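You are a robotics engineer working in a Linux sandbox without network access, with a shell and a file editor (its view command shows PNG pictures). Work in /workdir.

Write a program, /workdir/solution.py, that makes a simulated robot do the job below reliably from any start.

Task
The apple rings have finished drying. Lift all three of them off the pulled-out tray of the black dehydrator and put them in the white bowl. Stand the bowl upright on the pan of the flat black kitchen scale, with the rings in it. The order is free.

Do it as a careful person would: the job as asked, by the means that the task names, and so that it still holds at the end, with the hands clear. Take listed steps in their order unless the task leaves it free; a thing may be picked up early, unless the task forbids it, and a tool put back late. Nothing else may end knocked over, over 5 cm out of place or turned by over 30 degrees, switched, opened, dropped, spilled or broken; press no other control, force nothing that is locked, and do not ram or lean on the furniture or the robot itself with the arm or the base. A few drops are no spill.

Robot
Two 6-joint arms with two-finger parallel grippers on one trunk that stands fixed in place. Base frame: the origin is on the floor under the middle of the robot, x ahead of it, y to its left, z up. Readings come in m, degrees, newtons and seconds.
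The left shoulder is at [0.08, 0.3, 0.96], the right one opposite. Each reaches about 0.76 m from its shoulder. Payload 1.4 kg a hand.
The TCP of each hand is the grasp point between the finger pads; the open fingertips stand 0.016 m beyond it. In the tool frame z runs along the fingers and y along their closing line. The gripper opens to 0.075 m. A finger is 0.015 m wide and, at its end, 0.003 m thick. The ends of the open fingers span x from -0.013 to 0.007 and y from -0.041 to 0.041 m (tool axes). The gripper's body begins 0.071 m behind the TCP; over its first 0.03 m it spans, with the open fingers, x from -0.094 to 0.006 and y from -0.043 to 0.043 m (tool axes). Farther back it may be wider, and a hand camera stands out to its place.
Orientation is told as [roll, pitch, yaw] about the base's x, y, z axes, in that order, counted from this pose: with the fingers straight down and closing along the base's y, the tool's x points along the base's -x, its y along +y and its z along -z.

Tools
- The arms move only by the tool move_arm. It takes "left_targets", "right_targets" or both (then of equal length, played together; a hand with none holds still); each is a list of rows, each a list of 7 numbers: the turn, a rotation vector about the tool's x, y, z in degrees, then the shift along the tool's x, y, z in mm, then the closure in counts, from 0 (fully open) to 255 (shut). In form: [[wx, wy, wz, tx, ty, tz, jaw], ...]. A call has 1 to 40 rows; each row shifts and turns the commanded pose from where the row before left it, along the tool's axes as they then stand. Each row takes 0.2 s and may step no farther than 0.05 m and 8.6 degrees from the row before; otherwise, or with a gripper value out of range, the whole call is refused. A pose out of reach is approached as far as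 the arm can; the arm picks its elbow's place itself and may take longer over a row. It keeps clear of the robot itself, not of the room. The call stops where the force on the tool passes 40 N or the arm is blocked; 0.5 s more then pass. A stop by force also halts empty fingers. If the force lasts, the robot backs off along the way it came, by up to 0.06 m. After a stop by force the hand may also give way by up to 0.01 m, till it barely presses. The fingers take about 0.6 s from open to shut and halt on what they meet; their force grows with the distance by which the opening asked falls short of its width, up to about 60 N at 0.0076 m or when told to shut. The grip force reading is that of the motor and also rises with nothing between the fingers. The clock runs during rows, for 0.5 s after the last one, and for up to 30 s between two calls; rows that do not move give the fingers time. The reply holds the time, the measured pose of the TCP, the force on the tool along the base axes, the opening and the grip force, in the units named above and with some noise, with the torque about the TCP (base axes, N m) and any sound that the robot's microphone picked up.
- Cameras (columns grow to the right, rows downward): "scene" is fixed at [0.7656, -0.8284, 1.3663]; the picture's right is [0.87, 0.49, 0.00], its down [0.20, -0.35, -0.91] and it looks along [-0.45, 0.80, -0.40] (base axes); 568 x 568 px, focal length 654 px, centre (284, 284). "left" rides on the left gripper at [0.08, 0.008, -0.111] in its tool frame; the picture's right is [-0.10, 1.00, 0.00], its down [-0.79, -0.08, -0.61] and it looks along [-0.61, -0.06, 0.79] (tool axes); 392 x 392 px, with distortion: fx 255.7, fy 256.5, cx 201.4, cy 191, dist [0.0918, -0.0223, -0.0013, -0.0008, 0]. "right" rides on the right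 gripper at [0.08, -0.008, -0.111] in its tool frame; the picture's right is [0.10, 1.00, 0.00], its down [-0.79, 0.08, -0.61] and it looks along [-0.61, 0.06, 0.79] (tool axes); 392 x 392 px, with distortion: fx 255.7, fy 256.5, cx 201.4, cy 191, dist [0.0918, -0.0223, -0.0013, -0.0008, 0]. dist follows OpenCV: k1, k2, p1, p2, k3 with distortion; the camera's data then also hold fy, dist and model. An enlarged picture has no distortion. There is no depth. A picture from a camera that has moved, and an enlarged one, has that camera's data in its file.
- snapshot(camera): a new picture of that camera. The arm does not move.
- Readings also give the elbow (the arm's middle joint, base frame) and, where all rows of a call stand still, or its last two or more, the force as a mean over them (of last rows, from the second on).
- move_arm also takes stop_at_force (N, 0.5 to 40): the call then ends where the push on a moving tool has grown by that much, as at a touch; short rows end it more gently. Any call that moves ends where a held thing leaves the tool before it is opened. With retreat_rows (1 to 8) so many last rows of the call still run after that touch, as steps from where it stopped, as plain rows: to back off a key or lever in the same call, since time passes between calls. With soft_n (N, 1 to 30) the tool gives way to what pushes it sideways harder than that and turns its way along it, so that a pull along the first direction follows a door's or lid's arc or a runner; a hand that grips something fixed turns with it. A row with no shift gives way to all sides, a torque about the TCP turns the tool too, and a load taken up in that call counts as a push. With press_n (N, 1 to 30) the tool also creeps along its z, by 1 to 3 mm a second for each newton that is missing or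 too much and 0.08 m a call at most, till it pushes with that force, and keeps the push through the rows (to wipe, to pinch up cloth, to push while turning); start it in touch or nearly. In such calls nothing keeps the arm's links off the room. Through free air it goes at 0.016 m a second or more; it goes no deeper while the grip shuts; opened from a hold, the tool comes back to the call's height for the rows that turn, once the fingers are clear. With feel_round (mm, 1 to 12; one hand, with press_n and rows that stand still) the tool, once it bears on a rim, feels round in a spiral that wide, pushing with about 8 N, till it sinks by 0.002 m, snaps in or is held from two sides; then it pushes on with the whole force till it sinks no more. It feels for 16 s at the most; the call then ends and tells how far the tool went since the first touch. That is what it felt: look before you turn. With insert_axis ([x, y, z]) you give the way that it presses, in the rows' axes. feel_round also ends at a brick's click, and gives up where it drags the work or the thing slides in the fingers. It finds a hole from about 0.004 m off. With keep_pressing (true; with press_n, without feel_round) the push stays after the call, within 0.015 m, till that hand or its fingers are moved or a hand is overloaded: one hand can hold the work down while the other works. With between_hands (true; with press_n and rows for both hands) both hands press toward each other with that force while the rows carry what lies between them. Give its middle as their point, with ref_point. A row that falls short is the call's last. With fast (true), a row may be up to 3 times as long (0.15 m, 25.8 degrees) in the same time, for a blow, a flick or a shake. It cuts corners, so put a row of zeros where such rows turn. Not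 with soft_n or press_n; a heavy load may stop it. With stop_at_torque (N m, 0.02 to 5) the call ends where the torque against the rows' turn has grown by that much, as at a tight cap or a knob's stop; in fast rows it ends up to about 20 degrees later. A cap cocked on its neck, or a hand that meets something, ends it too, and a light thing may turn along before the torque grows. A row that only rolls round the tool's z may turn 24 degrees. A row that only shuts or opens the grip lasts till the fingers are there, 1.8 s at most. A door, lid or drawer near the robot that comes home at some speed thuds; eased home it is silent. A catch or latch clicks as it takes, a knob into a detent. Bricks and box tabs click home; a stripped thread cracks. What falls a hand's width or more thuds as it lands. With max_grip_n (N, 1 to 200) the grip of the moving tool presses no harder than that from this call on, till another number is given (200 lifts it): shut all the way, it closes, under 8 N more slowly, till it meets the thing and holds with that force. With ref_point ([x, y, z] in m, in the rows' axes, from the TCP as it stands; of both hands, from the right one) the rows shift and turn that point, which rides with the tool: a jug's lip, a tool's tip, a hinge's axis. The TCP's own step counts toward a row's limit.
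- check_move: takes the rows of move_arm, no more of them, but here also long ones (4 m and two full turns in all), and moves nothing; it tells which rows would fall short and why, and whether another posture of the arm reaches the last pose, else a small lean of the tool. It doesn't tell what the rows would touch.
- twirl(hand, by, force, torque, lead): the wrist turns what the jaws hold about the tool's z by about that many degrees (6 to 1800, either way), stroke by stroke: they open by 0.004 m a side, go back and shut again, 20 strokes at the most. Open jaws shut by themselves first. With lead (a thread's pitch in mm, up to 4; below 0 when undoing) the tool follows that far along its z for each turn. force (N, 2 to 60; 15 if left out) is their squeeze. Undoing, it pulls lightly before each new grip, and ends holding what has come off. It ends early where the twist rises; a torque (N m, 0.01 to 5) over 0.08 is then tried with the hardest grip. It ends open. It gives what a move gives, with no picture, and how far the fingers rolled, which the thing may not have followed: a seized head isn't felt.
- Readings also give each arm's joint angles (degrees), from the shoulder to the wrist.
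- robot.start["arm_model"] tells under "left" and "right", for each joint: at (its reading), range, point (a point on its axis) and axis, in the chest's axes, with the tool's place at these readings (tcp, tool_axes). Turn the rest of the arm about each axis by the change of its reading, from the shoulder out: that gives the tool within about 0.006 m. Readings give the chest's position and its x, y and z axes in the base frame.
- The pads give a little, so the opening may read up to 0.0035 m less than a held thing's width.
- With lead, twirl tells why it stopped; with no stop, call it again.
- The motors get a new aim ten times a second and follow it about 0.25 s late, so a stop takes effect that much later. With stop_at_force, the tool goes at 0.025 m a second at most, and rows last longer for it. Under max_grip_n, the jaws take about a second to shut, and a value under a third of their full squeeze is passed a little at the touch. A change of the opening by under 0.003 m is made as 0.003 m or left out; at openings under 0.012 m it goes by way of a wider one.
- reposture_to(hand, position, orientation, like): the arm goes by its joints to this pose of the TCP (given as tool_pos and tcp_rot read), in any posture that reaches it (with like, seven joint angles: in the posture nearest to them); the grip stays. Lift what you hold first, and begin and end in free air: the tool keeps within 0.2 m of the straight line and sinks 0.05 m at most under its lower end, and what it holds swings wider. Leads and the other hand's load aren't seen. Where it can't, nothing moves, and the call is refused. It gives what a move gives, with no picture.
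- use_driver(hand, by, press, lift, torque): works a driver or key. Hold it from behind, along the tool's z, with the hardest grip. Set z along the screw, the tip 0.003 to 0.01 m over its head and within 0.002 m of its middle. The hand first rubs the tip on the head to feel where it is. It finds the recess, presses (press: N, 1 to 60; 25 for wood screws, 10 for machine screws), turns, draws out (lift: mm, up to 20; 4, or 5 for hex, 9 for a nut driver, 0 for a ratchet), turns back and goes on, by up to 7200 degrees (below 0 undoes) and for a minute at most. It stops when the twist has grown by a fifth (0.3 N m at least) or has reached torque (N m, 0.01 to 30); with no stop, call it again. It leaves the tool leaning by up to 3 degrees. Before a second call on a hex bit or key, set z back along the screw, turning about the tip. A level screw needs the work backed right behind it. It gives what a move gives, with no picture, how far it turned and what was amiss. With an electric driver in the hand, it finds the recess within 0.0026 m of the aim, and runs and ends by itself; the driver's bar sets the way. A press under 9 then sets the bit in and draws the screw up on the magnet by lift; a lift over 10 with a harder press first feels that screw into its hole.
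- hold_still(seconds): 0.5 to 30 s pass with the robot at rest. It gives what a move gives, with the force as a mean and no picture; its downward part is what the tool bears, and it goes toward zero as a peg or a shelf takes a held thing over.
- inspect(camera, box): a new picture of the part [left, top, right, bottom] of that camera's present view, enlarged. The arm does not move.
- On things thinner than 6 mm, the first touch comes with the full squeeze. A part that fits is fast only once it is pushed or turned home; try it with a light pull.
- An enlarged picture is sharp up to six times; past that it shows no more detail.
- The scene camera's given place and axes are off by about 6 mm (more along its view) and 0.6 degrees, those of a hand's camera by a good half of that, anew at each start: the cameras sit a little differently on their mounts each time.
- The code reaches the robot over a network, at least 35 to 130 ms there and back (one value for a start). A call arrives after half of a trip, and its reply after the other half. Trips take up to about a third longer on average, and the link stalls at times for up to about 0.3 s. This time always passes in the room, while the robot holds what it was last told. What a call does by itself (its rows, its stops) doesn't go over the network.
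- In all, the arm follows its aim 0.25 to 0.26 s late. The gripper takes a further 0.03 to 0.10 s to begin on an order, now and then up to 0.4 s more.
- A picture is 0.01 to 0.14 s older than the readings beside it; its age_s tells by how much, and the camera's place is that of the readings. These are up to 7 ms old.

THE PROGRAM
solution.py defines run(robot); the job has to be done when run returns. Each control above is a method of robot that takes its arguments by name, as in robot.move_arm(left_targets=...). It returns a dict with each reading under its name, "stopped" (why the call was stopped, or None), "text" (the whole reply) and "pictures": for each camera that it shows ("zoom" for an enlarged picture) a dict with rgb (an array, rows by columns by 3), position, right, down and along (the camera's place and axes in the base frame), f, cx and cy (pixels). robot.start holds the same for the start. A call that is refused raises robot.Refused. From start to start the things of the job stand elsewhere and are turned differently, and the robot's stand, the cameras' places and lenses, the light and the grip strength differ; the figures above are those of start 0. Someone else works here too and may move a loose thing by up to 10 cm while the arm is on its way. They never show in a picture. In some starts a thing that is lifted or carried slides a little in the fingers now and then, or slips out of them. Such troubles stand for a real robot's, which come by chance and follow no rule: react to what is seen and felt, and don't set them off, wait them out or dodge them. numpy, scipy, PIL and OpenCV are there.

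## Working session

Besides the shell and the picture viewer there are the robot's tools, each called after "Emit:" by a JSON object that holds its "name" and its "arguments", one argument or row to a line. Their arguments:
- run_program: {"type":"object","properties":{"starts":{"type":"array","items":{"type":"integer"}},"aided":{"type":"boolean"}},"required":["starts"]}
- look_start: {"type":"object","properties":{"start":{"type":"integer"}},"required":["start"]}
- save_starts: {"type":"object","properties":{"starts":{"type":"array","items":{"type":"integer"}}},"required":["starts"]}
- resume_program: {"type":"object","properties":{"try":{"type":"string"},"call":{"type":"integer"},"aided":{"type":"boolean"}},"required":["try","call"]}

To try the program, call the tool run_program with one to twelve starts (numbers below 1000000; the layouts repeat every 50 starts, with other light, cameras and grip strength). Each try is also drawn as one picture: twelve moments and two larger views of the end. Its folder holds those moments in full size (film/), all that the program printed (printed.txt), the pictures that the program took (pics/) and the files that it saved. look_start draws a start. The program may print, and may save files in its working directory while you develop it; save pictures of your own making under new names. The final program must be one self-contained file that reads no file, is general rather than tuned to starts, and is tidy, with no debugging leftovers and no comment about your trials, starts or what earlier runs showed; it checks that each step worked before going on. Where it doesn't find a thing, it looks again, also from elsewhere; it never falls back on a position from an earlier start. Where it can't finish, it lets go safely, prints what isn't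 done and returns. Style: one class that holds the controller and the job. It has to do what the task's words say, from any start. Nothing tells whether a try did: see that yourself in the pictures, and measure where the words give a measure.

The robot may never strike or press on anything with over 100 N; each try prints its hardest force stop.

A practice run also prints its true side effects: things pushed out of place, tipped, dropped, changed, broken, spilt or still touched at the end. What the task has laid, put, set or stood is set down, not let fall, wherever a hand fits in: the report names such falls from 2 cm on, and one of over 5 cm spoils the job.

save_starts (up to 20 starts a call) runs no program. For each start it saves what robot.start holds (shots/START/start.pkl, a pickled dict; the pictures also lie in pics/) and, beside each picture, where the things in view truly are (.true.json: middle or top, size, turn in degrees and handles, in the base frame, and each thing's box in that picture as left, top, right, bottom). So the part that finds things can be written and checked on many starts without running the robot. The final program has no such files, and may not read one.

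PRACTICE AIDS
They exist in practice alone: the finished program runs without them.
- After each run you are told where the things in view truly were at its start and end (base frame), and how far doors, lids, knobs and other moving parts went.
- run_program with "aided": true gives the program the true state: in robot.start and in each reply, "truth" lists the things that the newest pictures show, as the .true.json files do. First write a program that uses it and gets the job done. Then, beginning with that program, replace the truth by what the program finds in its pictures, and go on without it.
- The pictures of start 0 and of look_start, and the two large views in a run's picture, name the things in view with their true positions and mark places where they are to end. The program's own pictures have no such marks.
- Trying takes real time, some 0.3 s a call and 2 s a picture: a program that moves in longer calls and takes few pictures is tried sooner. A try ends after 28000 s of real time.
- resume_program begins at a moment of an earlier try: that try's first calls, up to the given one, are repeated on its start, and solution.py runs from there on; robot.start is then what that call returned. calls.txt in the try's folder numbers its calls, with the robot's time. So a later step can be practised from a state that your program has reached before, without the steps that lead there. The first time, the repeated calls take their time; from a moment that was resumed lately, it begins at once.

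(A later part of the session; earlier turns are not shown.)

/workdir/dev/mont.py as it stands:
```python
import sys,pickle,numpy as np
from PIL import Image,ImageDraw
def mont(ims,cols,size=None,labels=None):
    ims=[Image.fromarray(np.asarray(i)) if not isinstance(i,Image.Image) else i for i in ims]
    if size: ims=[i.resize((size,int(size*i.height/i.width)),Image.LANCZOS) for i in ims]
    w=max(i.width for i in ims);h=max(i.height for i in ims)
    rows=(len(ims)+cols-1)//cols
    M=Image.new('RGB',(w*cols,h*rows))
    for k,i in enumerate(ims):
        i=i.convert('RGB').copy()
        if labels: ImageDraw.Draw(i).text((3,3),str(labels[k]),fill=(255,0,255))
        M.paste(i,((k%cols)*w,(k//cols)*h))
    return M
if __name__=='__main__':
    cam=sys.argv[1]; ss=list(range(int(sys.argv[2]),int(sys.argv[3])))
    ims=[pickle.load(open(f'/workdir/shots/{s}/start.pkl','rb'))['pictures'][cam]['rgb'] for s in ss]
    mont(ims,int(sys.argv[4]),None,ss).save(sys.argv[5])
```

```bash
cd /workdir; cat > dev/truth.py <<'E'
import json,pickle,glob,sys,os
def truth(s):
    T={}
    for c in ['scene','left','right']:
        for t in json.load(open(f'/workdir/shots/{s}/pics/000_{c}.true.json'))['things']:
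            key=(t['name'],tuple(t.get('centre',t.get('top',[0]))))
            T[key]=t
    return list(T.values())
if __name__=='__main__':
  for s in sorted(int(x) for x in os.listdir('/workdir/shots')):
    T=truth(s); d=pickle.load(open(f'/workdir/shots/{s}/start.pkl','rb'))
    g=lambda n:[t for t in T if t['name']==n]
    print(s,'r0',sorted([t['centre'] for t in g('apple ring')],key=lambda c:c[1])[0],len(g('apple ring')),'bowl',[(t.get('centre',t.get('top')),t.get('yaw')) for t in g('used dish')],'scale',[(t['centre'],t['yaw']) for t in g('kitchen scale')],'Lz',d['left_tool_pos'][2],'cam',d['pictures']['scene']['position'].round(2))
E
python3 dev/truth.py; cat shots/12/pics/*.true.json; echo; cat shots/9/pics/000_scene.true.json
```

```text
0 r0 [0.475, 0.06, 0.931] 3 bowl [([0.503, -0.146, 0.944], 178.0)] scale [([0.48, -0.33, 0.919], -90.0)] Lz 1.0329 cam [ 0.77 -0.83  1.37]
1 r0 [0.525, 0.11, 0.931] 3 bowl [([0.473, -0.097, 0.944], 93.0)] scale [([0.53, -0.28, 0.919], -90.0)] Lz 0.8882 cam [ 0.77 -0.8   1.24]
2 r0 [0.525, 0.11, 0.931] 3 bowl [([0.528, -0.101, 0.944], 176.0)] scale [([0.53, -0.28, 0.919], -90.0)] Lz 0.885 cam [ 0.9  -0.71  1.32]
3 r0 [0.525, 0.11, 0.931] 3 bowl [([0.481, -0.1, 0.944], 7.0)] scale [([0.53, -0.28, 0.919], -90.0)] Lz 0.8856 cam [0.5  0.82 1.36]
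4 r0 [0.525, 0.06, 0.931] 3 bowl [([0.523, -0.147, 0.944], 7.0)] scale [([0.53, -0.33, 0.919], -90.0)] Lz 0.8859 cam [ 0.52 -0.87  1.41]
5 r0 [0.525, 0.11, 0.931] 3 bowl [([0.526, -0.106, 0.944], 2.0)] scale [([0.53, -0.28, 0.919], -90.0)] Lz 0.8845 cam [ 0.72 -0.77  1.41]
6 r0 [0.525, 0.11, 0.931] 3 bowl [([0.506, -0.098, 0.944], -86.0)] scale [([0.53, -0.28, 0.919], -90.0)] Lz 0.8851 cam [ 0.46 -0.86  1.28]
7 r0 [0.525, 0.06, 0.931] 3 bowl [([0.479, -0.144, 0.944], -173.0)] scale [([0.53, -0.33, 0.919], -90.0)] Lz 0.8846 cam [ 0.73 -1.19  1.45]
8 r0 [0.475, 0.06, 0.931] 3 bowl [([0.43, -0.152, 0.944], 177.0)] scale [([0.48, -0.33, 0.919], -90.0)] Lz 1.0323 cam [ 1.   -1.1   1.32]
9 r0 [0.575, 0.11, 0.931] 3 bowl [([0.552, -0.1, 0.944], -175.0)] scale [([0.58, -0.28, 0.919], -90.0)] Lz 0.8921 cam [0.36 0.8  1.37]
10 r0 [0.575, 0.06, 0.931] 3 bowl [([0.545, -0.141, 0.944], -88.0)] scale [([0.58, -0.33, 0.919], -90.0)] Lz 0.8852 cam [ 0.48 -0.88  1.42]
11 r0 [0.475, 0.06, 0.931] 3 bowl [([0.504, -0.153, 0.944], -2.0)] scale [([0.48, -0.33, 0.919], -90.0)] Lz 1.0331 cam [0.51 0.74 1.36]
12 r0 [0.525, 0.06, 0.931] 3 bowl [([0.487, -0.151, 0.918], -3.0), ([0.487, -0.151, 0.944], -3.0)] scale [([0.53, -0.33, 0.919], -90.0)] Lz 0.8847 cam [ 0.63 -0.89  1.28]
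13 r0 [0.575, 0.16, 0.931] 3 bowl [([0.62, -0.038, 0.944], -177.0)] scale [([0.58, -0.23, 0.919], -90.0)] Lz 0.8933 cam [0.64 0.86 1.42]
14 r0 [0.525, 0.06, 0.931] 3 bowl [([0.52, -0.153, 0.944], -88.0)] scale [([0.53, -0.33, 0.919], -90.0)] Lz 0.8852 cam [ 0.85 -0.75  1.43]
15 r0 [0.475, 0.16, 0.931] 3 bowl [([0.521, -0.047, 0.944], 89.0)] scale [([0.48, -0.23, 0.919], -90.0)] Lz 1.0327 cam [ 0.77 -0.83  1.41]
16 r0 [0.525, 0.16, 0.931] 3 bowl [([0.452, -0.04, 0.944], -175.0)] scale [([0.53, -0.23, 0.919], -90.0)] Lz 0.8859 cam [ 0.65 -0.74  1.43]
17 r0 [0.575, 0.16, 0.931] 3 bowl [([0.487, -0.039, 0.944], 94.0)] scale [([0.58, -0.23, 0.919], -90.0)] Lz 0.8894 cam [ 0.68 -0.76  1.38]
18 r0 [0.575, 0.16, 0.931] 3 bowl [([0.525, -0.05, 0.944], -95.0)] scale [([0.58, -0.23, 0.919], -90.0)] Lz 0.885 cam [ 0.56 -0.78  1.38]
19 r0 [0.575, 0.06, 0.931] 3 bowl [([0.591, -0.143, 0.944], -95.0)] scale [([0.58, -0.33, 0.919], -90.0)] Lz 0.8843 cam [ 0.98 -1.16  1.38]
20 r0 [0.525, 0.16, 0.931] 3 bowl [([0.541, -0.041, 0.944], -5.0)] scale [([0.53, -0.23, 0.919], -90.0)] Lz 0.8848 cam [ 0.47 -0.78  1.39]
21 r0 [0.475, 0.06, 0.931] 3 bowl [([0.429, -0.149, 0.944], 94.0)] scale [([0.48, -0.33, 0.919], -90.0)] Lz 1.0328 cam [ 0.74 -1.21  1.38]
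22 r0 [0.525, 0.06, 0.931] 3 bowl [([0.571, -0.145, 0.944], -3.0)] scale [([0.53, -0.33, 0.919], -90.0)] Lz 0.8851 cam [ 0.42 -0.89  1.37]
23 r0 [0.475, 0.06, 0.931] 3 bowl [([0.453, -0.151, 0.944], -89.0)] scale [([0.48, -0.33, 0.919], -90.0)] Lz 1.0339 cam [ 0.36 -1.22  1.53]
24 r0 [0.475, 0.06, 0.931] 3 bowl [([0.448, -0.147, 0.944], 83.0)] scale [([0.48, -0.33, 0.919], -90.0)] Lz 1.0331 cam [ 0.81 -1.18  1.38]
25 r0 [0.575, 0.11, 0.931] 3 bowl [([0.487, -0.104, 0.944], -1.0)] scale [([0.58, -0.28, 0.919], -90.0)] Lz 0.8852 cam [ 0.61 -0.83  1.38]
26 r0 [0.525, 0.11, 0.931] 3 bowl [([0.467, -0.093, 0.944], 171.0)] scale [([0.53, -0.28, 0.919], -90.0)] Lz 0.8857 cam [ 0.68 -0.8   1.36]
27 r0 [0.525, 0.16, 0.931] 3 bowl [([0.526, -0.049, 0.944], -97.0)] scale [([0.53, -0.23, 0.919], -90.0)] Lz 0.8877 cam [ 0.69 -0.73  1.43]
28 r0 [0.525, 0.06, 0.931] 3 bowl [([0.518, -0.134, 0.944], -180.0)] scale [([0.53, -0.33, 0.919], -90.0)] Lz 0.8849 cam [ 0.6  -0.89  1.29]
29 r0 [0.575, 0.06, 0.931] 3 bowl [([0.486, -0.145, 0.918], -85.0), ([0.486, -0.145, 0.944], -85.0)] scale [([0.58, -0.33, 0.919], -90.0)] Lz 0.8849 cam [ 0.99 -1.13  1.37]
30 r0 [0.525, 0.16, 0.931] 3 bowl [([0.55, -0.049, 0.944], -3.0)] scale [([0.53, -0.23, 0.919], -90.0)] Lz 0.8844 cam [ 0.94 -0.64  1.33]
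31 r0 [0.525, 0.11, 0.931] 3 bowl [([0.532, -0.102, 0.944], -3.0)] scale [([0.53, -0.28, 0.919], -90.0)] Lz 0.8843 cam [0.71 0.78 1.33]
32 r0 [0.475, 0.06, 0.931] 3 bowl [([0.425, -0.144, 0.944], 86.0)] scale [([0.48, -0.33, 0.919], -90.0)] Lz 1.033 cam [ 0.59 -0.86  1.42]
33 r0 [0.525, 0.11, 0.931] 3 bowl [([0.525, -0.095, 0.944], -9.0)] scale [([0.53, -0.28, 0.919], -90.0)] Lz 0.8847 cam [ 0.78 -0.78  1.29]
34 r0 [0.525, 0.11, 0.931] 3 bowl [([0.516, -0.104, 0.918], -92.0), ([0.516, -0.104, 0.944], -92.0)] scale [([0.53, -0.28, 0.919], -90.0)] Lz 0.8852 cam [ 0.79 -0.75  1.38]
35 r0 [0.525, 0.06, 0.931] 3 bowl [([0.525, -0.141, 0.944], 89.0)] scale [([0.53, -0.33, 0.919], -90.0)] Lz 0.8848 cam [ 0.91 -0.72  1.42]
36 r0 [0.525, 0.11, 0.931] 3 bowl [([0.458, -0.094, 0.944], -96.0)] scale [([0.53, -0.28, 0.919], -90.0)] Lz 0.8857 cam [ 0.79 -0.77  1.33]
37 r0 [0.525, 0.11, 0.931] 3 bowl [([0.534, -0.091, 0.944], 4.0)] scale [([0.53, -0.28, 0.919], -90.0)] Lz 0.8854 cam [ 0.78 -0.78  1.31]
38 r0 [0.575, 0.11, 0.931] 3 bowl [([0.575, -0.105, 0.944], -89.0)] scale [([0.58, -0.28, 0.919], -90.0)] Lz 0.8845 cam [ 0.63 -0.84  1.3 ]
39 r0 [0.525, 0.11, 0.931] 3 bowl [([0.539, -0.093, 0.944], 3.0)] scale [([0.53, -0.28, 0.919], -90.0)] Lz 0.8845 cam [0.32 0.79 1.39]
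{"time_s": 0.0, "things": [{"name": "apple ring", "centre": [0.54, 0.145, 0.931], "size": [0.066, 0.066, 0.006], "yaw": -90.0, "tilt": 1, "foot_top_z": [0.928, 0.935]}, {"name": "used dish", "top": [0.487, -0.151, 0.918], "size": [0.054, 0.054], "yaw": -3.0}, {"name": "apple ring", "centre": [0.54, 0.25, 0.931], "size": [0.066, 0.066, 0.006], "yaw": -90.0, "tilt": 1, "foot_top_z": [0.928, 0.935]}, {"name": "apple ring", "centre": [0.525, 0.06, 0.931], "size": [0.066, 0.066, 0.006], "yaw": -90.0, "tilt": 1, "foot_top_z": [0.927, 0.935]}, {"name": "used dish", "centre": [0.487, -0.151, 0.944], "size": [0.15, 0.148, 0.068], "yaw": -3.0, "tilt": 0, "foot_top_z": [0.91, 0.978]}, {"name": "kitchen scale pan", "top": [0.548, -0.33, 0.928], "size": [0.146, 0.14], "yaw": -90.0}, {"name": "kitchen scale tare button", "centre": [0.444, -0.385, 0.929], "handles": [[0.444, -0.385, 0.931]], "moves": "slides", "axis": [0.0, 0.0, -1.0], "now": -0.0, "shut_open": [0.0, 0.002]}, {"name": "kitchen scale", "centre": [0.53, -0.33, 0.919], "size": [0.17, 0.22, 0.018], "yaw": -90.0, "tilt": 0, "foot_top_z": [0.91, 0.928]}, {"name": "top left unit drawer", "centre": [0.608, 0.38, 0.781], "handles": [[0.376, 0.38, 0.798]], "moves": "slides", "axis": [-1.0, 0.0, 0.0], "now": 0.0, "shut_open": [0.0, 0.475], "box": [16, 152, 405, 276]}, {"name": "bottom drying tray", "centre": [0.657, 0.15, 0.931], "size": [0.385, 0.392, 0.011], "yaw": -180.0, "tilt": 1, "foot_top_z": [0.922, 0.941], "box": [-8, 390, 93, 400]}, {"name": "second left unit drawer", "centre": [0.608, 0.38, 0.637], "handles": [[0.376, 0.38, 0.654]], "moves": "slides", "axis": [-1.0, 0.0, 0.0], "now": -0.0, "shut_open": [0.0, 0.475], "box": [76, 100, 406, 184]}, {"name": "cutting board", "centre": [0.68, 0.525, 0.917], "size": [0.19, 0.27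, 0.014], "yaw": -87.0, "tilt": 0, "foot_top_z": [0.91, 0.924], "box": [356, 391, 410, 400]}, {"name": "left middle cupboard door", "centre": [0.409, -0.095, 0.511], "handles": [[0.376, -0.284, 0.749]], "moves": "turns", "axis": [0.0, 0.0, -1.0], "pivot": [0.4, 0.128, 0.51], "now": 0.0, "shut_open": [0.0, 108.0], "box": [-5, 68, 146, 277]}]}{"time_s": 0.0, "things": [{"name": "apple ring", "centre": [0.54, 0.145, 0.931], "size": [0.066, 0.066, 0.006], "yaw": -90.0, "tilt": 1, "foot_top_z": [0.928, 0.935]}, {"name": "used dish", "top": [0.487, -0.151, 0.918], "size": [0.054, 0.054], "yaw": -3.0}, {"name": "apple ring", "centre": [0.54, 0.25, 0.931], "size": [0.066, 0.066, 0.006], "yaw": -90.0, "tilt": 1, "foot_top_z": [0.928, 0.935]}, {"name": "apple ring", "centre": [0.525, 0.06, 0.931], "size": [0.066, 0.066, 0.006], "yaw": -90.0, "tilt": 1, "foot_top_z": [0.927, 0.935]}, {"name": "used dish", "centre": [0.487, -0.151, 0.944], "size": [0.15, 0.148, 0.068], "yaw": -3.0, "tilt": 0, "foot_top_z": [0.91, 0.978], "box": [312, 356, 410, 400]}, {"name": "kitchen scale pan", "top": [0.548, -0.33, 0.928], "size": [0.146, 0.14], "yaw": -90.0}, {"name": "kitchen scale tare button", "centre": [0.444, -0.385, 0.929], "handles": [[0.444, -0.385, 0.931]], "moves": "slides", "axis": [0.0, 0.0, -1.0], "now": -0.0, "shut_open": [0.0, 0.002]}, {"name": "kitchen scale", "centre": [0.53, -0.33, 0.919], "size": [0.17, 0.22, 0.018], "yaw": -90.0, "tilt": 0, "foot_top_z": [0.91, 0.928], "box": [12, 345, 69, 400]}, {"name": "top left unit drawer", "centre": [0.608, 0.38, 0.781], "handles": [[0.376, 0.38, 0.798]], "moves": "slides", "axis": [-1.0, 0.0, 0.0], "now": 0.0, "shut_open": [0.0, 0.475]}, {"name": "bottom drying tray", "centre": [0.657, 0.15, 0.931], "size": [0.385, 0.392, 0.011], "yaw":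 -180.0, "tilt": 1, "foot_top_z": [0.922, 0.941]}, {"name": "second left unit drawer", "centre": [0.608, 0.38, 0.637], "handles": [[0.376, 0.38, 0.654]], "moves": "slides", "axis": [-1.0, 0.0, 0.0], "now": -0.0, "shut_open": [0.0, 0.475]}, {"name": "cutting board", "centre": [0.68, 0.525, 0.917], "size": [0.19, 0.27, 0.014], "yaw": -87.0, "tilt": 0, "foot_top_z": [0.91, 0.924]}, {"name": "left middle cupboard door", "centre": [0.409, -0.095, 0.511], "handles": [[0.376, -0.284, 0.749]], "moves": "turns", "axis": [0.0, 0.0, -1.0], "pivot": [0.4, 0.128, 0.51], "now": 0.0, "shut_open": [0.0, 108.0], "box": [168, 45, 408, 270]}]}{"time_s": 0.0, "things": [{"name": "apple ring", "centre": [0.54, 0.145, 0.931], "size": [0.066, 0.066, 0.006], "yaw": -90.0, "tilt": 1, "foot_top_z": [0.928, 0.935], "box": [383, 295, 423, 311]}, {"name": "used dish", "top": [0.487, -0.151, 0.918], "size": [0.054, 0.054], "yaw": -3.0}, {"name": "apple ring", "centre": [0.54, 0.25, 0.931], "size": [0.066, 0.066, 0.006], "yaw": -90.0, "tilt": 1, "foot_top_z": [0.928, 0.935], "box": [389, 278, 426, 292]}, {"name": "apple ring", "centre": [0.525, 0.06, 0.931], "size": [0.066, 0.066, 0.006], "yaw": -90.0, "tilt": 1, "foot_top_z": [0.927, 0.935], "box": [366, 311, 409, 329]}, {"name": "used dish", "centre": [0.487, -0.151, 0.944], "size": [0.15, 0.148, 0.068], "yaw": -3.0, "tilt": 0, "foot_top_z": [0.91, 0.978], "box": [276, 316, 397, 399]}, {"name": "kitchen scale pan", "top": [0.548, -0.33, 0.928], "size": [0.146, 0.14], "yaw": -90.0}, {"name": "kitchen scale tare button", "centre": [0.444, -0.385, 0.929], "handles": [[0.444, -0.385, 0.931]], "moves": "slides", "axis": [0.0, 0.0, -1.0], "now": -0.0, "shut_open": [0.0, 0.002], "box": [231, 461, 250, 474]}, {"name": "kitchen scale", "centre": [0.53, -0.33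, 0.919], "size": [0.17, 0.22, 0.018], "yaw": -90.0, "tilt": 0, "foot_top_z": [0.91, 0.928], "box": [211, 402, 457, 528]}, {"name": "top left unit drawer", "centre": [0.608, 0.38, 0.781], "handles": [[0.376, 0.38, 0.798]], "moves": "slides", "axis": [-1.0, 0.0, 0.0], "now": 0.0, "shut_open": [0.0, 0.475]}, {"name": "bottom drying tray", "centre": [0.657, 0.15, 0.931], "size": [0.385, 0.392, 0.011], "yaw": -180.0, "tilt": 1, "foot_top_z": [0.922, 0.941], "box": [348, 268, 496, 359]}, {"name": "second left unit drawer", "centre": [0.608, 0.38, 0.637], "handles": [[0.376, 0.38, 0.654]], "moves": "slides", "axis": [-1.0, 0.0, 0.0], "now": -0.0, "shut_open": [0.0, 0.475]}, {"name": "cutting board", "centre": [0.68, 0.525, 0.917], "size": [0.19, 0.27, 0.014], "yaw": -87.0, "tilt": 0, "foot_top_z": [0.91, 0.924], "box": [421, 245, 489, 274]}, {"name": "left middle cupboard door", "centre": [0.409, -0.095, 0.511], "handles": [[0.376, -0.284, 0.749]], "moves": "turns", "axis": [0.0, 0.0, -1.0], "pivot": [0.4, 0.128, 0.51], "now": 0.0, "shut_open": [0.0, 108.0]}]}
{"time_s": 0.0, "things": [{"name": "apple ring", "centre": [0.59, 0.195, 0.931], "size": [0.066, 0.066, 0.006], "yaw": -90.0, "tilt": 1, "foot_top_z": [0.928, 0.935], "box": [144, 413, 203, 452]}, {"name": "apple ring", "centre": [0.59, 0.3, 0.931], "size": [0.066, 0.066, 0.006], "yaw": -90.0, "tilt": 1, "foot_top_z": [0.928, 0.935], "box": [105, 471, 174, 520]}, {"name": "apple ring", "centre": [0.575, 0.11, 0.931], "size": [0.066, 0.066, 0.006], "yaw": -90.0, "tilt": 1, "foot_top_z": [0.927, 0.935], "box": [180, 378, 234, 410]}, {"name": "used dish", "centre": [0.552, -0.1, 0.944], "size": [0.15, 0.148, 0.068], "yaw": -175.0, "tilt": 0, "foot_top_z": [0.91, 0.978], "box": [208, 275, 309, 345]}, {"name": "kitchen scale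 tare button", "centre": [0.494, -0.335, 0.929], "handles": [[0.494, -0.335, 0.931]], "moves": "slides", "axis": [0.0, 0.0, -1.0], "now": -0.0, "shut_open": [0.0, 0.002], "box": [312, 268, 322, 272]}, {"name": "kitchen scale", "centre": [0.58, -0.28, 0.919], "size": [0.17, 0.22, 0.018], "yaw": -90.0, "tilt": 0, "foot_top_z": [0.91, 0.928], "box": [193, 261, 331, 305]}, {"name": "top left unit drawer", "centre": [0.658, 0.43, 0.781], "handles": [[0.426, 0.43, 0.798]], "moves": "slides", "axis": [-1.0, 0.0, 0.0], "now": 0.0, "shut_open": [0.0, 0.475]}, {"name": "bottom drying tray", "centre": [0.707, 0.2, 0.931], "size": [0.385, 0.392, 0.011], "yaw": -180.0, "tilt": 1, "foot_top_z": [0.922, 0.941], "box": [0, 341, 270, 568]}, {"name": "right middle cupboard door", "centre": [0.459, -0.495, 0.511], "handles": [[0.426, -0.307, 0.749]], "moves": "turns", "axis": [0.0, 0.0, 1.0], "pivot": [0.45, -0.718, 0.51], "now": 0.0, "shut_open": [0.0, 108.0], "box": [333, 289, 354, 568]}]}
```

```bash
cd /workdir; cat > dev/kin.py <<'E'
import numpy as np,pickle
from scipy.spatial.transform import Rotation as Rot
from scipy.optimize import least_squares
DOWN=np.diag([-1.,1.,-1.])
def rpy2R(r): return Rot.from_euler('xyz',r,degrees=True).as_matrix()@DOWN
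def R2rpy(R): return Rot.from_matrix(R@DOWN).as_euler('xyz',degrees=True)
class Arm:
    def __init__(s,start,hand):
        m=start['arm_model'][hand]; s.c=np.array(start['chest position'])
        s.at=np.array(m['at']);s.rng=np.array(m['range']);s.pt=np.array(m['point'])+s.c;s.ax=np.array(m['axis'])
        s.tcp=np.array(m['tcp'])+s.c; s.R=np.array(m['tool_axes']).T
        s.idx=[i for i in range(7) if np.linalg.norm(s.ax[i])>.5]
    def fk(s,q,frames=False):
        R=np.eye(3);t=np.zeros(3);F=[]
        for i in s.idx:
            a=s.ax[i]/np.linalg.norm(s.ax[i])
            F.append((R@s.pt[i]+t,R@a))
            Ri=Rot.from_rotvec(a*np.radians(q[i]-s.at[i])).as_matrix()
            t=t+R@(s.pt[i]-Ri@s.pt[i]);R=R@Ri
        if frames: return R@s.tcp+t,R@s.R,F
        return R@s.tcp+t,R@s.R
    def ik(s,p,R,q0=None):
        q0=np.array(s.at if q0 is None else q0,float)
        lo=s.rng[s.idx,0];hi=s.rng[s.idx,1]
        def f(x):
            q=np.zeros(7);q[s.idx]=x;pp,RR=s.fk(q)
            return np.r_[(pp-p)*1000,Rot.from_matrix(RR@R.T).as_rotvec()*57.3*3]
        r=least_squares(f,np.clip(q0[s.idx],lo+.1,hi-.1),bounds=(lo,hi))
        q=np.zeros(7);q[s.idx]=r.x
        return q,np.linalg.norm(r.fun)
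def toolR(az,tilt,roll=0):
    return (Rot.from_euler('z',az,degrees=True)*Rot.from_euler('y',-tilt,degrees=True)).as_matrix()@DOWN@Rot.from_euler('z',roll,degrees=True).as_matrix()
if __name__=='__main__':
    st=pickle.load(open('/workdir/shots/0/start.pkl','rb'))
    A=Arm(st,'left')
    print(A.fk(A.at)[1].round(3), rpy2R(st['left_tcp_rot']).round(3))
    for z in (0.93,0.945,0.97,1.0,1.03,1.06,1.1):
      out=[]
      for tilt in (0,10,20,30,35,40,45,50,55,60):
        rs=np.arange(0.2,0.8,0.01);ok=[];q=None
        for r in rs:
            q,e=A.ik(np.array([0.06+r,0.3,z]),toolR(0,tilt),q)
            if e<1: ok.append(r)
        out.append(f'{tilt}:{min(ok):.2f}-{max(ok):.2f}' if ok else f'{tilt}:none')
      print(z,' '.join(out))
    for r,t in ((.5,30),(.55,35),(.6,45),(.45,40)):
        print(r,t,A.ik(np.array([0.06+r,0.3,.945]),toolR(0,t))[0].round(1))
E
python3 dev/kin.py
python3 - <<'E'
from PIL import Image
import pickle
a=Image.fromarray(pickle.load(open('/workdir/shots/3/start.pkl','rb'))['pictures']['scene']['rgb'])
a.crop((120,60,568,568)).resize((1120,1270),Image.LANCZOS).point(lambda v:255*(v/255)**0.6).save('/workdir/dev/a.png')
E
```

```text
[[-1.     0.009  0.001]
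 [ 0.009  1.    -0.007]
 [-0.001 -0.007 -1.   ]] [[-1.     0.009  0.002]
 [ 0.009  1.    -0.007]
 [-0.002 -0.007 -1.   ]]
0.93 0:0.20-0.43 10:0.20-0.48 20:0.20-0.53 30:0.20-0.57 35:0.20-0.60 40:0.20-0.62 45:0.20-0.64 50:0.20-0.66 55:0.20-0.68 60:0.20-0.70
0.945 0:0.20-0.42 10:0.20-0.48 20:0.20-0.52 30:0.20-0.57 35:0.20-0.59 40:0.20-0.61 45:0.20-0.64 50:0.20-0.66 55:0.20-0.68 60:0.20-0.70
0.97 0:0.20-0.39 10:0.20-0.46 20:0.20-0.51 30:0.20-0.56 35:0.20-0.58 40:0.20-0.60 45:0.20-0.63 50:0.20-0.65 55:0.20-0.67 60:0.20-0.69
1.0 0:0.20-0.35 10:0.20-0.43 20:0.20-0.49 30:0.20-0.54 35:0.20-0.56 40:0.20-0.59 45:0.20-0.61 50:0.20-0.64 55:0.20-0.66 60:0.20-0.68
1.03 0:0.20-0.28 10:0.20-0.40 20:0.20-0.47 30:0.20-0.52 35:0.20-0.54 40:0.20-0.57 45:0.20-0.60 50:0.20-0.62 55:0.20-0.64 60:0.20-0.67
1.06 0:none 10:0.20-0.34 20:0.20-0.44 30:0.20-0.50 35:0.20-0.52 40:0.20-0.55 45:0.20-0.58 50:0.20-0.60 55:0.20-0.63 60:0.20-0.65
1.1 0:none 10:none 20:0.20-0.37 30:0.20-0.46 35:0.20-0.49 40:0.20-0.52 45:0.20-0.54 50:0.20-0.57 55:0.20-0.60 60:0.20-0.62
0.5 30 [ 0.  33.5  0.  71.4 45.1 90.   0. ]
0.55 35 [ 0.  41.9  0.  59.5 43.6 90.   0. ]
0.6 45 [ 0.  45.7  0.  57.7 31.6 90.   0. ]
0.45 40 [  0.   14.    0.  103.2  22.8  90.    0. ]
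```

View /workdir/dev/a.png

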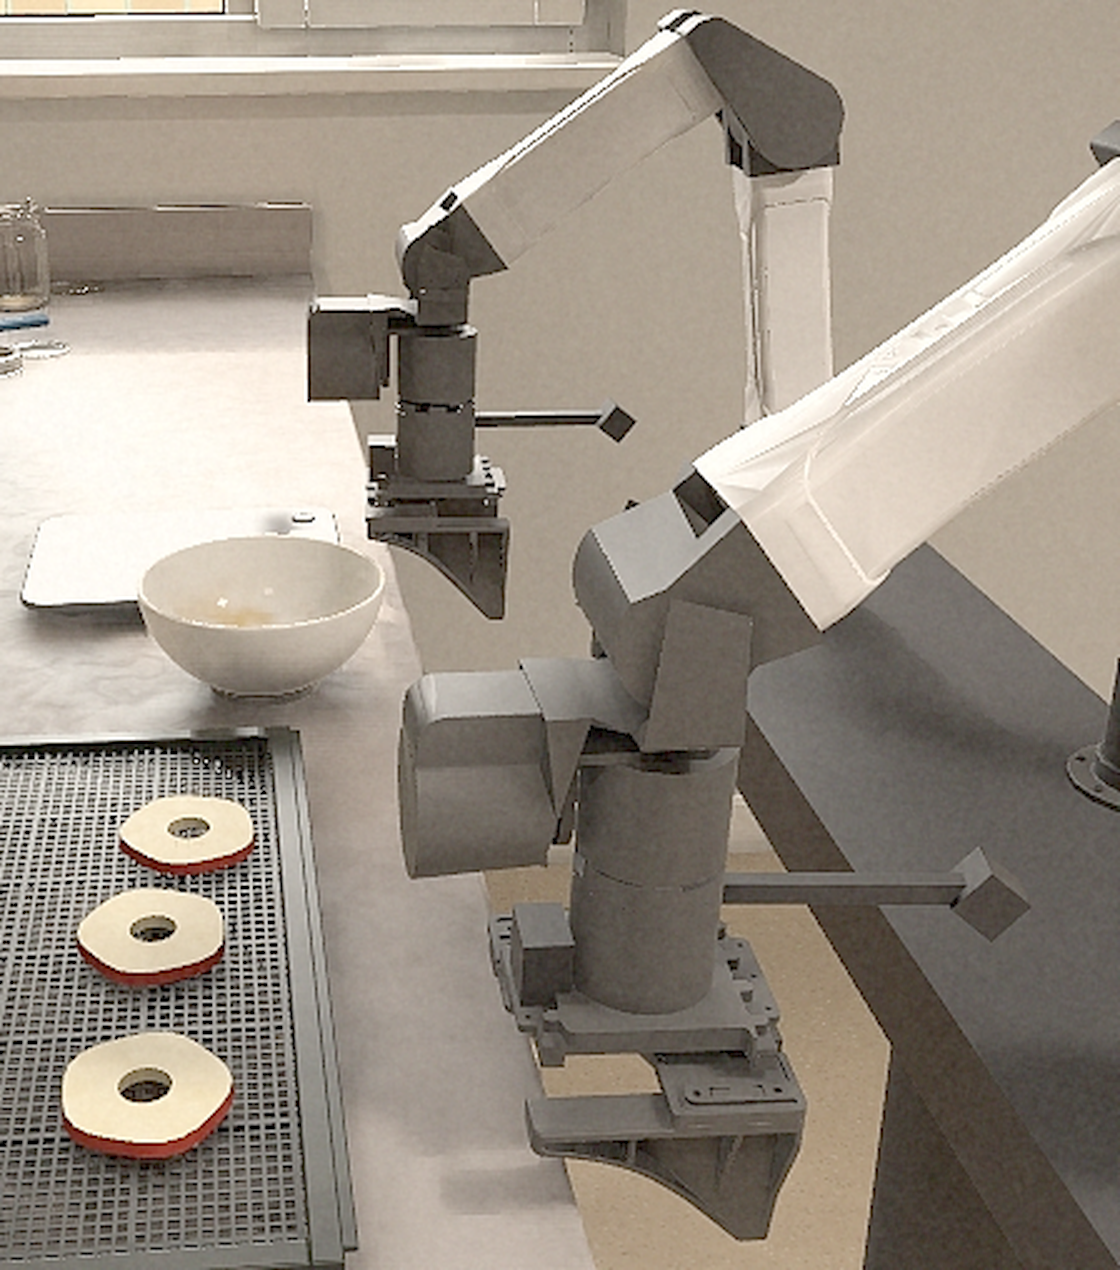

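```bash
cd /workdir; cat > dev/base.py <<'E'
import numpy as np,pickle
from scipy.spatial.transform import Rotation as Rot
DOWN=np.diag([-1.,1.,-1.])
def rpy2R(r): return Rot.from_euler('xyz',r,degrees=True).as_matrix()@DOWN
def R2rpy(R): return Rot.from_matrix(R@DOWN).as_euler('xyz',degrees=True)
def toolR(az,tilt,roll=0):
    return (Rot.from_euler('z',az,degrees=True)*Rot.from_euler('y',-tilt,degrees=True)).as_matrix()@DOWN@Rot.from_euler('z',roll,degrees=True).as_matrix()
BASE={'left':np.array([.06,.3]),'right':np.array([.06,-.3])}
def azim(h,p): 
    d=np.array(p[:2])-BASE[h]; return np.degrees(np.arctan2(d[1],d[0]))
np.set_printoptions(precision=4,suppress=True,linewidth=160)
class X:
    def __init__(s,robot):
        s.r=robot; s.last=robot.start; s.log=[('start',robot.start,None)]
        s.cmd={h:s.meas(h) for h in BASE}; s.jaw={h:0 for h in BASE}; s.T={}
        s.up(robot.start)
    def up(s,rep):
        for t in rep.get('truth',[]) or []:
            if 'centre' in t: s.T.setdefault(t['name'],{})[round(t['centre'][1],1) if t['name']=='apple ring' else 0]=t
    def meas(s,h): return np.array(s.last[h+'_tool_pos']),rpy2R(s.last[h+'_tcp_rot'])
    def rec(s,tag,rep):
        s.log.append((tag,rep,{h:(s.cmd[h][0].copy(),s.cmd[h][1].copy()) for h in BASE})); s.up(rep)
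        if 'left_tool_pos' in rep: s.last=rep
        return rep
    def rows(s,h,p,R,step=.04,ang=7,jaw=None,hold=0):
        p0,R0=s.cmd[h]; w=Rot.from_matrix(R0.T@R).as_rotvec()
        n=int(max(1,np.ceil(np.linalg.norm(p-p0)/step),np.ceil(np.degrees(np.linalg.norm(w))/ang)))
        if jaw is not None: s.jaw[h]=jaw
        out=[];Rc=R0
        for i in range(n):
            out.append([*np.degrees(w/n),*(Rc.T@(p-p0)/n*1000),s.jaw[h]]); Rc=Rc@Rot.from_rotvec(w/n).as_matrix()
        out+=[[0]*6+[s.jaw[h]]]*hold
        s.cmd[h]=(np.array(p),R)
        return [[float(v) for v in r[:6]]+[int(r[6])] for r in out]
    def go(s,h,p,R=None,step=.04,ang=7,jaw=None,hold=0,tag='',**kw):
        p=np.array(p,float); R=s.cmd[h][1] if R is None else R
        rep=s.rec('go '+tag,s.r.move_arm(**{h+'_targets':s.rows(h,p,R,step,ang,jaw,hold)},**kw))
        pm,Rm=s.meas(h)
        print(len(s.log)-1,tag,h,'t',rep['time'],'cmd',p,'err',(pm-p)*1000,'rot',np.degrees(Rot.from_matrix(Rm@R.T).as_rotvec()).round(2),'F',rep[h+'_wrist_force'],'M',rep[h+'_wrist_torque'],'w',rep[h+'_grip_width'],rep[h+'_gripper_force'],rep['stopped'],list(rep.get('pictures',{})))
        return rep
    def snap(s,c): return s.rec('snap '+c,s.r.snapshot(camera=c))
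    def zoom(s,c,box): return s.rec('zoom '+c,s.r.inspect(camera=c,box=[int(b) for b in box]))
    def save(s): pickle.dump(s.log,open('log.pkl','wb'))
E
cat > dev/e1.py <<'E'
def run(robot):
    x=X(robot)
    try:
        rings=sorted([np.array(t['centre']) for t in x.T['apple ring'].values()],key=lambda c:c[1])
        bowl=np.array(x.T['used dish'][0]['centre'])
        print(rings,bowl)
        for h in BASE:
            p,R=x.cmd[h]; 
            if p[2]<1: r=x.go(h,[p[0],p[1],1.02],tag='up')
        print(r['text'])
        c=rings[1]; az=azim('left',c); u=np.array([np.cos(np.radians(az)),np.sin(np.radians(az)),0])
        r=x.go('left',c-u*.12+[0,0,.12],toolR(az,20),tag='look')
        r=x.snap('left'); print(r['text'], r.keys())
        r=x.zoom('left',[100,0,296,196]); print(r['text'],{k:v for k,v in r['pictures']['zoom'].items() if k!='rgb'},r['pictures']['zoom']['rgb'].shape)
        x.go('left',x.cmd['left'][0],hold=3,tag='still')
        x.go('left',c-u*.06+[0,0,.08],toolR(az,35),tag='look2')
        x.go('left',c-u*.03+[0,0,.05],toolR(az,35),tag='look3')
        x.go('left',c+[0,0,.04],toolR(az,35),tag='look4')
        x.zoom('left',[100,100,296,296])
        x.go('left',c+[0,0,.10],toolR(az,35),tag='up')
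        x.go('left',c-u*.12+[0,0,.12],toolR(az,20),tag='look')
        c=bowl; az=azim('right',c); u=np.array([np.cos(np.radians(az)),np.sin(np.radians(az)),0])
        x.go('right',c-u*.14+[0,0,.14],toolR(az,20),tag='lookb')
        x.go('right',c-u*.09+[0,0,.1],toolR(az,22,90),tag='lookb2')
        x.go('right',c-u*.09+[0,0,.1],toolR(az,22,-90),tag='lookb3')
        x.snap('scene')
    finally: x.save()
E
cat dev/base.py dev/e1.py > solution.py
```

```text
(no output)
```

Emit:
{"name": "run_program", "arguments": {
  "starts": [1],
  "aided": true
}}

```text
start 1: the program ran to its end; ended at 21 s after 16 calls; force stops 0; side effects: none; picture: runs/003_start1/film.png
truly, at the start (base frame, m): apple ring middle [0.54, 0.195, 0.931], turned -90.0 degrees; apple ring middle [0.54, 0.3, 0.931], turned -90.0 degrees; apple ring middle [0.525, 0.11, 0.931], turned -90.0 degrees; used dish middle [0.473, -0.097, 0.944], turned 93.0 degrees; kitchen scale pan top [0.548, -0.28, 0.928], turned -90.0 degrees; kitchen scale tare button middle [0.444, -0.335, 0.929], slid to -0.0 (shut 0.0, open 0.002); kitchen scale middle [0.53, -0.28, 0.919], turned -90.0 degrees; top left unit drawer middle [0.608, 0.43, 0.781], slid to 0.0 (shut 0.0, open 0.475); bottom drying tray middle [0.657, 0.2, 0.931], turned -180.0 degrees; second left unit drawer middle [0.608, 0.43, 0.637], slid to -0.0 (shut 0.0, open 0.475); right middle cupboard door middle [0.409, -0.495, 0.511], turned to 0.0 degrees (shut 0.0, open 108.0)
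truly, at the end (base frame, m): apple ring middle [0.54, 0.195, 0.931], turned -90.0 degrees; used dish top [0.473, -0.097, 0.918], turned 93.0 degrees; apple ring middle [0.54, 0.3, 0.931], turned -90.0 degrees; apple ring middle [0.525, 0.11, 0.931], turned -90.0 degrees; used dish middle [0.473, -0.097, 0.944], turned 93.0 degrees; kitchen scale pan top [0.548, -0.28, 0.928], turned -90.0 degrees; kitchen scale middle [0.53, -0.28, 0.919], turned -90.0 degrees; kitchen scale tare button middle [0.444, -0.335, 0.929], slid to -0.0 (shut 0.0, open 0.002); bottom drying tray middle [0.657, 0.2, 0.931], turned -180.0 degrees; dehydrator door middle [0.697, 0.2, 1.243], turned to 192.0 degrees (shut 0.0, open 192.0); grey hose plug middle [0.796, -0.301, 0.916], turned 61.0 degrees; third highest drying tray middle [0.87, 0.2, 1.036], turned 180.0 degrees; second highest drying tray middle [0.871, 0.2, 1.064], turned 180.0 degrees
truly, parts that move: kitchen scale tare button slides from 0 (shut) to 2 (open) mm: -0 at the start, -0 to -0 on the way, -0 at the end; top left unit drawer slides from 0 (shut) to 475 (open) mm: 0 at the start, 0 to 0 on the way, 0 at the end; second left unit drawer slides from 0 (shut) to 475 (open) mm: -0 at the start, -0 to -0 on the way, -0 at the end; right middle cupboard door turns from 0 (shut) to 108 (open) degrees: 0 at the start, 0 to 0 on the way, 0 at the end; dehydrator door turns from 0 (shut) to 192 (open) degrees: 192 at the start, 192 to 192 on the way, 192 at the end
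 [-0.3, 4.5, 0.0, 91.0, 83.7, 90.4, -0.2]
left_elbow: [0.101, 0.3001, 1.2231]
right_tool_pos: [0.3066, -0.2971, 1.0157]
right_tcp_rot: [0.3, -0.2, 0.4]
right_wrist_force: [-3.6, -1.1, -4.3]
right_wrist_torque: [0.01, -0.07, 0.0]
right_grip_width: 0.075
right_gripper_force: 0.1
right_joint angles: [0.5, 4.3, 0.0, 92.0, 83.5, 89.7, 0.1]
right_elbow: [0.1, -0.3, 1.2231]
right joints allow a turn about the tool's z of: [120.0, -120.0]
chest position: [-0.0001, 0.0, 0.9599]
chest axes: [[1.0, 0.0, 0.0], [0.0, 1.0, 0.0], [0.0, 0.0, 1.0]]
3 look left t 4.0 cmd [0.4228 0.2206 1.051 ] err [-5.672   1.1564  1.5   ] rot [-0.21  0.35  0.34] F [-4.3, 1.9, -3.1] M [0.03, 0.08, -0.03] w 0.075 0.1 None []
taken dict_keys(['stopped', 'text', 'taken', 'truth', 'pictures'])
2.03 times; it has an f, cx and cy of its own {'position': array([0.3086, 0.2527, 1.1293]), 'right': array([0.2962, 0.9548, 0.0266]), 'down': array([ 0.5084, -0.1811,  0.8418]), 'along': array([ 0.8085, -0.2358, -0.5392]), 'f': 517.9, 'cx': 202.3, 'cy': 375.5, 'age_s': 0.017} (392, 392, 3)
6 still left t 5.5 cmd [0.4228 0.2206 1.051 ] err [-5.572   1.1564  1.6   ] rot [-0.21  0.35  0.34] F [-3.1, 1.5, -1.7] M [-0.02, 0.08, 0.07] w 0.075 0.0 None []
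7 look2 left t 6.7 cmd [0.4814 0.2078 1.011 ] err [-0.486   0.7782 -5.    ] rot [-0.01  0.72  0.13] F [6.9, -0.6, 2.4] M [-0.01, 0.12, -0.03] w 0.075 0.0 None []
8 look3 left t 7.6 cmd [0.5107 0.2014 0.981 ] err [-4.993   1.7891 -1.6   ] rot [0.01 0.82 0.13] F [-3.8, 2.4, -0.4] M [0.03, 0.13, -0.03] w 0.075 0.1 None []
9 look4 left t 8.3 cmd [0.54  0.195 0.971] err [-1.8  0.8  3.7] rot [-0.18 -0.06  0.12] F [-8.3, 1.4, -3.3] M [-0.02, -0.1, -0.01] w 0.075 0.0 None []
11 up left t 9.3 cmd [0.54  0.195 1.031] err [-1.6  0.   5. ] rot [-0.29 -0.55  0.02] F [-0.6, 0.8, 0.8] M [-0.03, -0.01, 0.01] w 0.075 0.0 None []
12 look left t 10.7 cmd [0.4228 0.2206 1.051 ] err [ 2.728  -1.2436 -2.2   ] rot [0.   0.   0.04] F [7.8, -1.3, 4.7] M [-0.02, 0.04, -0.01] w 0.075 0.2 None []
13 lookb right t 12.3 cmd [ 0.3474 -0.1588  1.084 ] err [-0.8572 -0.7434  0.8   ] rot [ 0.04  0.35 -0.21] F [-0.4, 0.0, 0.1] M [0.0, 0.08, -0.01] w 0.075 0.0 None []
14 lookb2 right t 15.4 cmd [ 0.3922 -0.1367  1.044 ] err [ 1.0704  1.6007 -2.4   ] rot [-0.22  0.45  0.42] F [4.7, 1.7, 2.7] M [-0.08, 0.07, 0.06] w 0.075 0.1 None []
15 lookb3 right t 21.2 cmd [ 0.3922 -0.1367  1.044 ] err [ 2.1704 -0.6993 -2.9   ] rot [-0.17  0.58 -0.37] F [3.0, 2.7, 3.7] M [-0.05, 0.05, -0.08] w 0.075 0.1 None []
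```

```bash
cd /workdir; ls runs/003_start1 runs/003_start1/pics runs/003_start1/film; cat runs/003_start1/calls.txt | cut -c1-200; head -20 runs/003_start1/printed.txt; python3 - <<'E'
import sys; sys.path.insert(0,'dev')
from mont import *
import glob
fs=sorted(glob.glob('runs/003_start1/pics/*.png'))[3:]
print(fs)
mont([Image.open(f) for f in fs],2,700).save('dev/a.png')
E
```

```text
runs/003_start1:
calls.txt
film
film.png
log.pkl
pics
printed.txt
solution.py

runs/003_start1/film:
00_0s.png
01_0s.png
02_5s.png
03_5s.png
04_11s.png
05_11s.png
06_21s.png
07_21s.png
08_21s.png
09_21s.png
10_21s.png
11_21s.png

runs/003_start1/pics:
000_left.json
000_left.png
000_right.json
000_right.png
000_scene.json
000_scene.png
004_left.json
004_left.png
005_zoom.json
005_zoom.png
011_zoom.json
011_zoom.png
019_scene.json
019_scene.png
1 1.3 s move_arm
2 2.7 s move_arm
3 4.0 s move_arm
4 4.1 s snapshot
5 4.1 s inspect
6 5.5 s move_arm
7 6.7 s move_arm
8 7.6 s move_arm
9 8.3 s move_arm
10 8.4 s inspect
11 9.3 s move_arm
12 10.7 s move_arm
13 12.3 s move_arm
14 15.4 s move_arm
15 21.2 s move_arm
16 21.2 s snapshot
[array([0.525, 0.11 , 0.931]), array([0.54 , 0.195, 0.931]), array([0.54 , 0.3  , 0.931])] [ 0.473 -0.097  0.944]
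1 up left t 1.3 cmd [0.3117 0.3023 1.02  ] err [-2.   0.5 -1.7] rot [-0.   0.3  0.2] F [-3.3, -0.9, -2.6] M [0.02, -0.07, 0.07] w 0.075 0.0 None []
2 up right t 2.7 cmd [ 0.3073 -0.2984  1.02  ] err [-0.7  1.3 -4.3] rot [-0.   0.3  0. ] F [-3.6, -1.1, -4.3] M [0.01, -0.07, 0.0] w 0.075 0.1 None []
time: 2.7
left_tool_pos: [0.3098, 0.3027, 1.0184]
left_tcp_rot: [0.4, -0.9, 0.2]
left_wrist_force: [-2.1, 0.2, -1.9]
left_wrist_torque: [0.01, -0.03, 0.0]
left_grip_width: 0.075
left_gripper_force: 0.1
left_joint angles: [-0.3, 4.5, 0.0, 91.0, 83.7, 90.4, -0.2]
left_elbow: [0.101, 0.3001, 1.2231]
right_tool_pos: [0.3066, -0.2971, 1.0157]
right_tcp_rot: [0.3, -0.2, 0.4]
right_wrist_force: [-3.6, -1.1, -4.3]
right_wrist_torque: [0.01, -0.07, 0.0]
right_grip_width: 0.075
right_gripper_force: 0.1
right_joint angles: [0.5, 4.3, 0.0, 92.0, 83.5, 89.7, 0.1]
right_elbow: [0.1, -0.3, 1.2231]
['runs/003_start1/pics/004_left.png', 'runs/003_start1/pics/005_zoom.png', 'runs/003_start1/pics/011_zoom.png', 'runs/003_start1/pics/019_scene.png']
```

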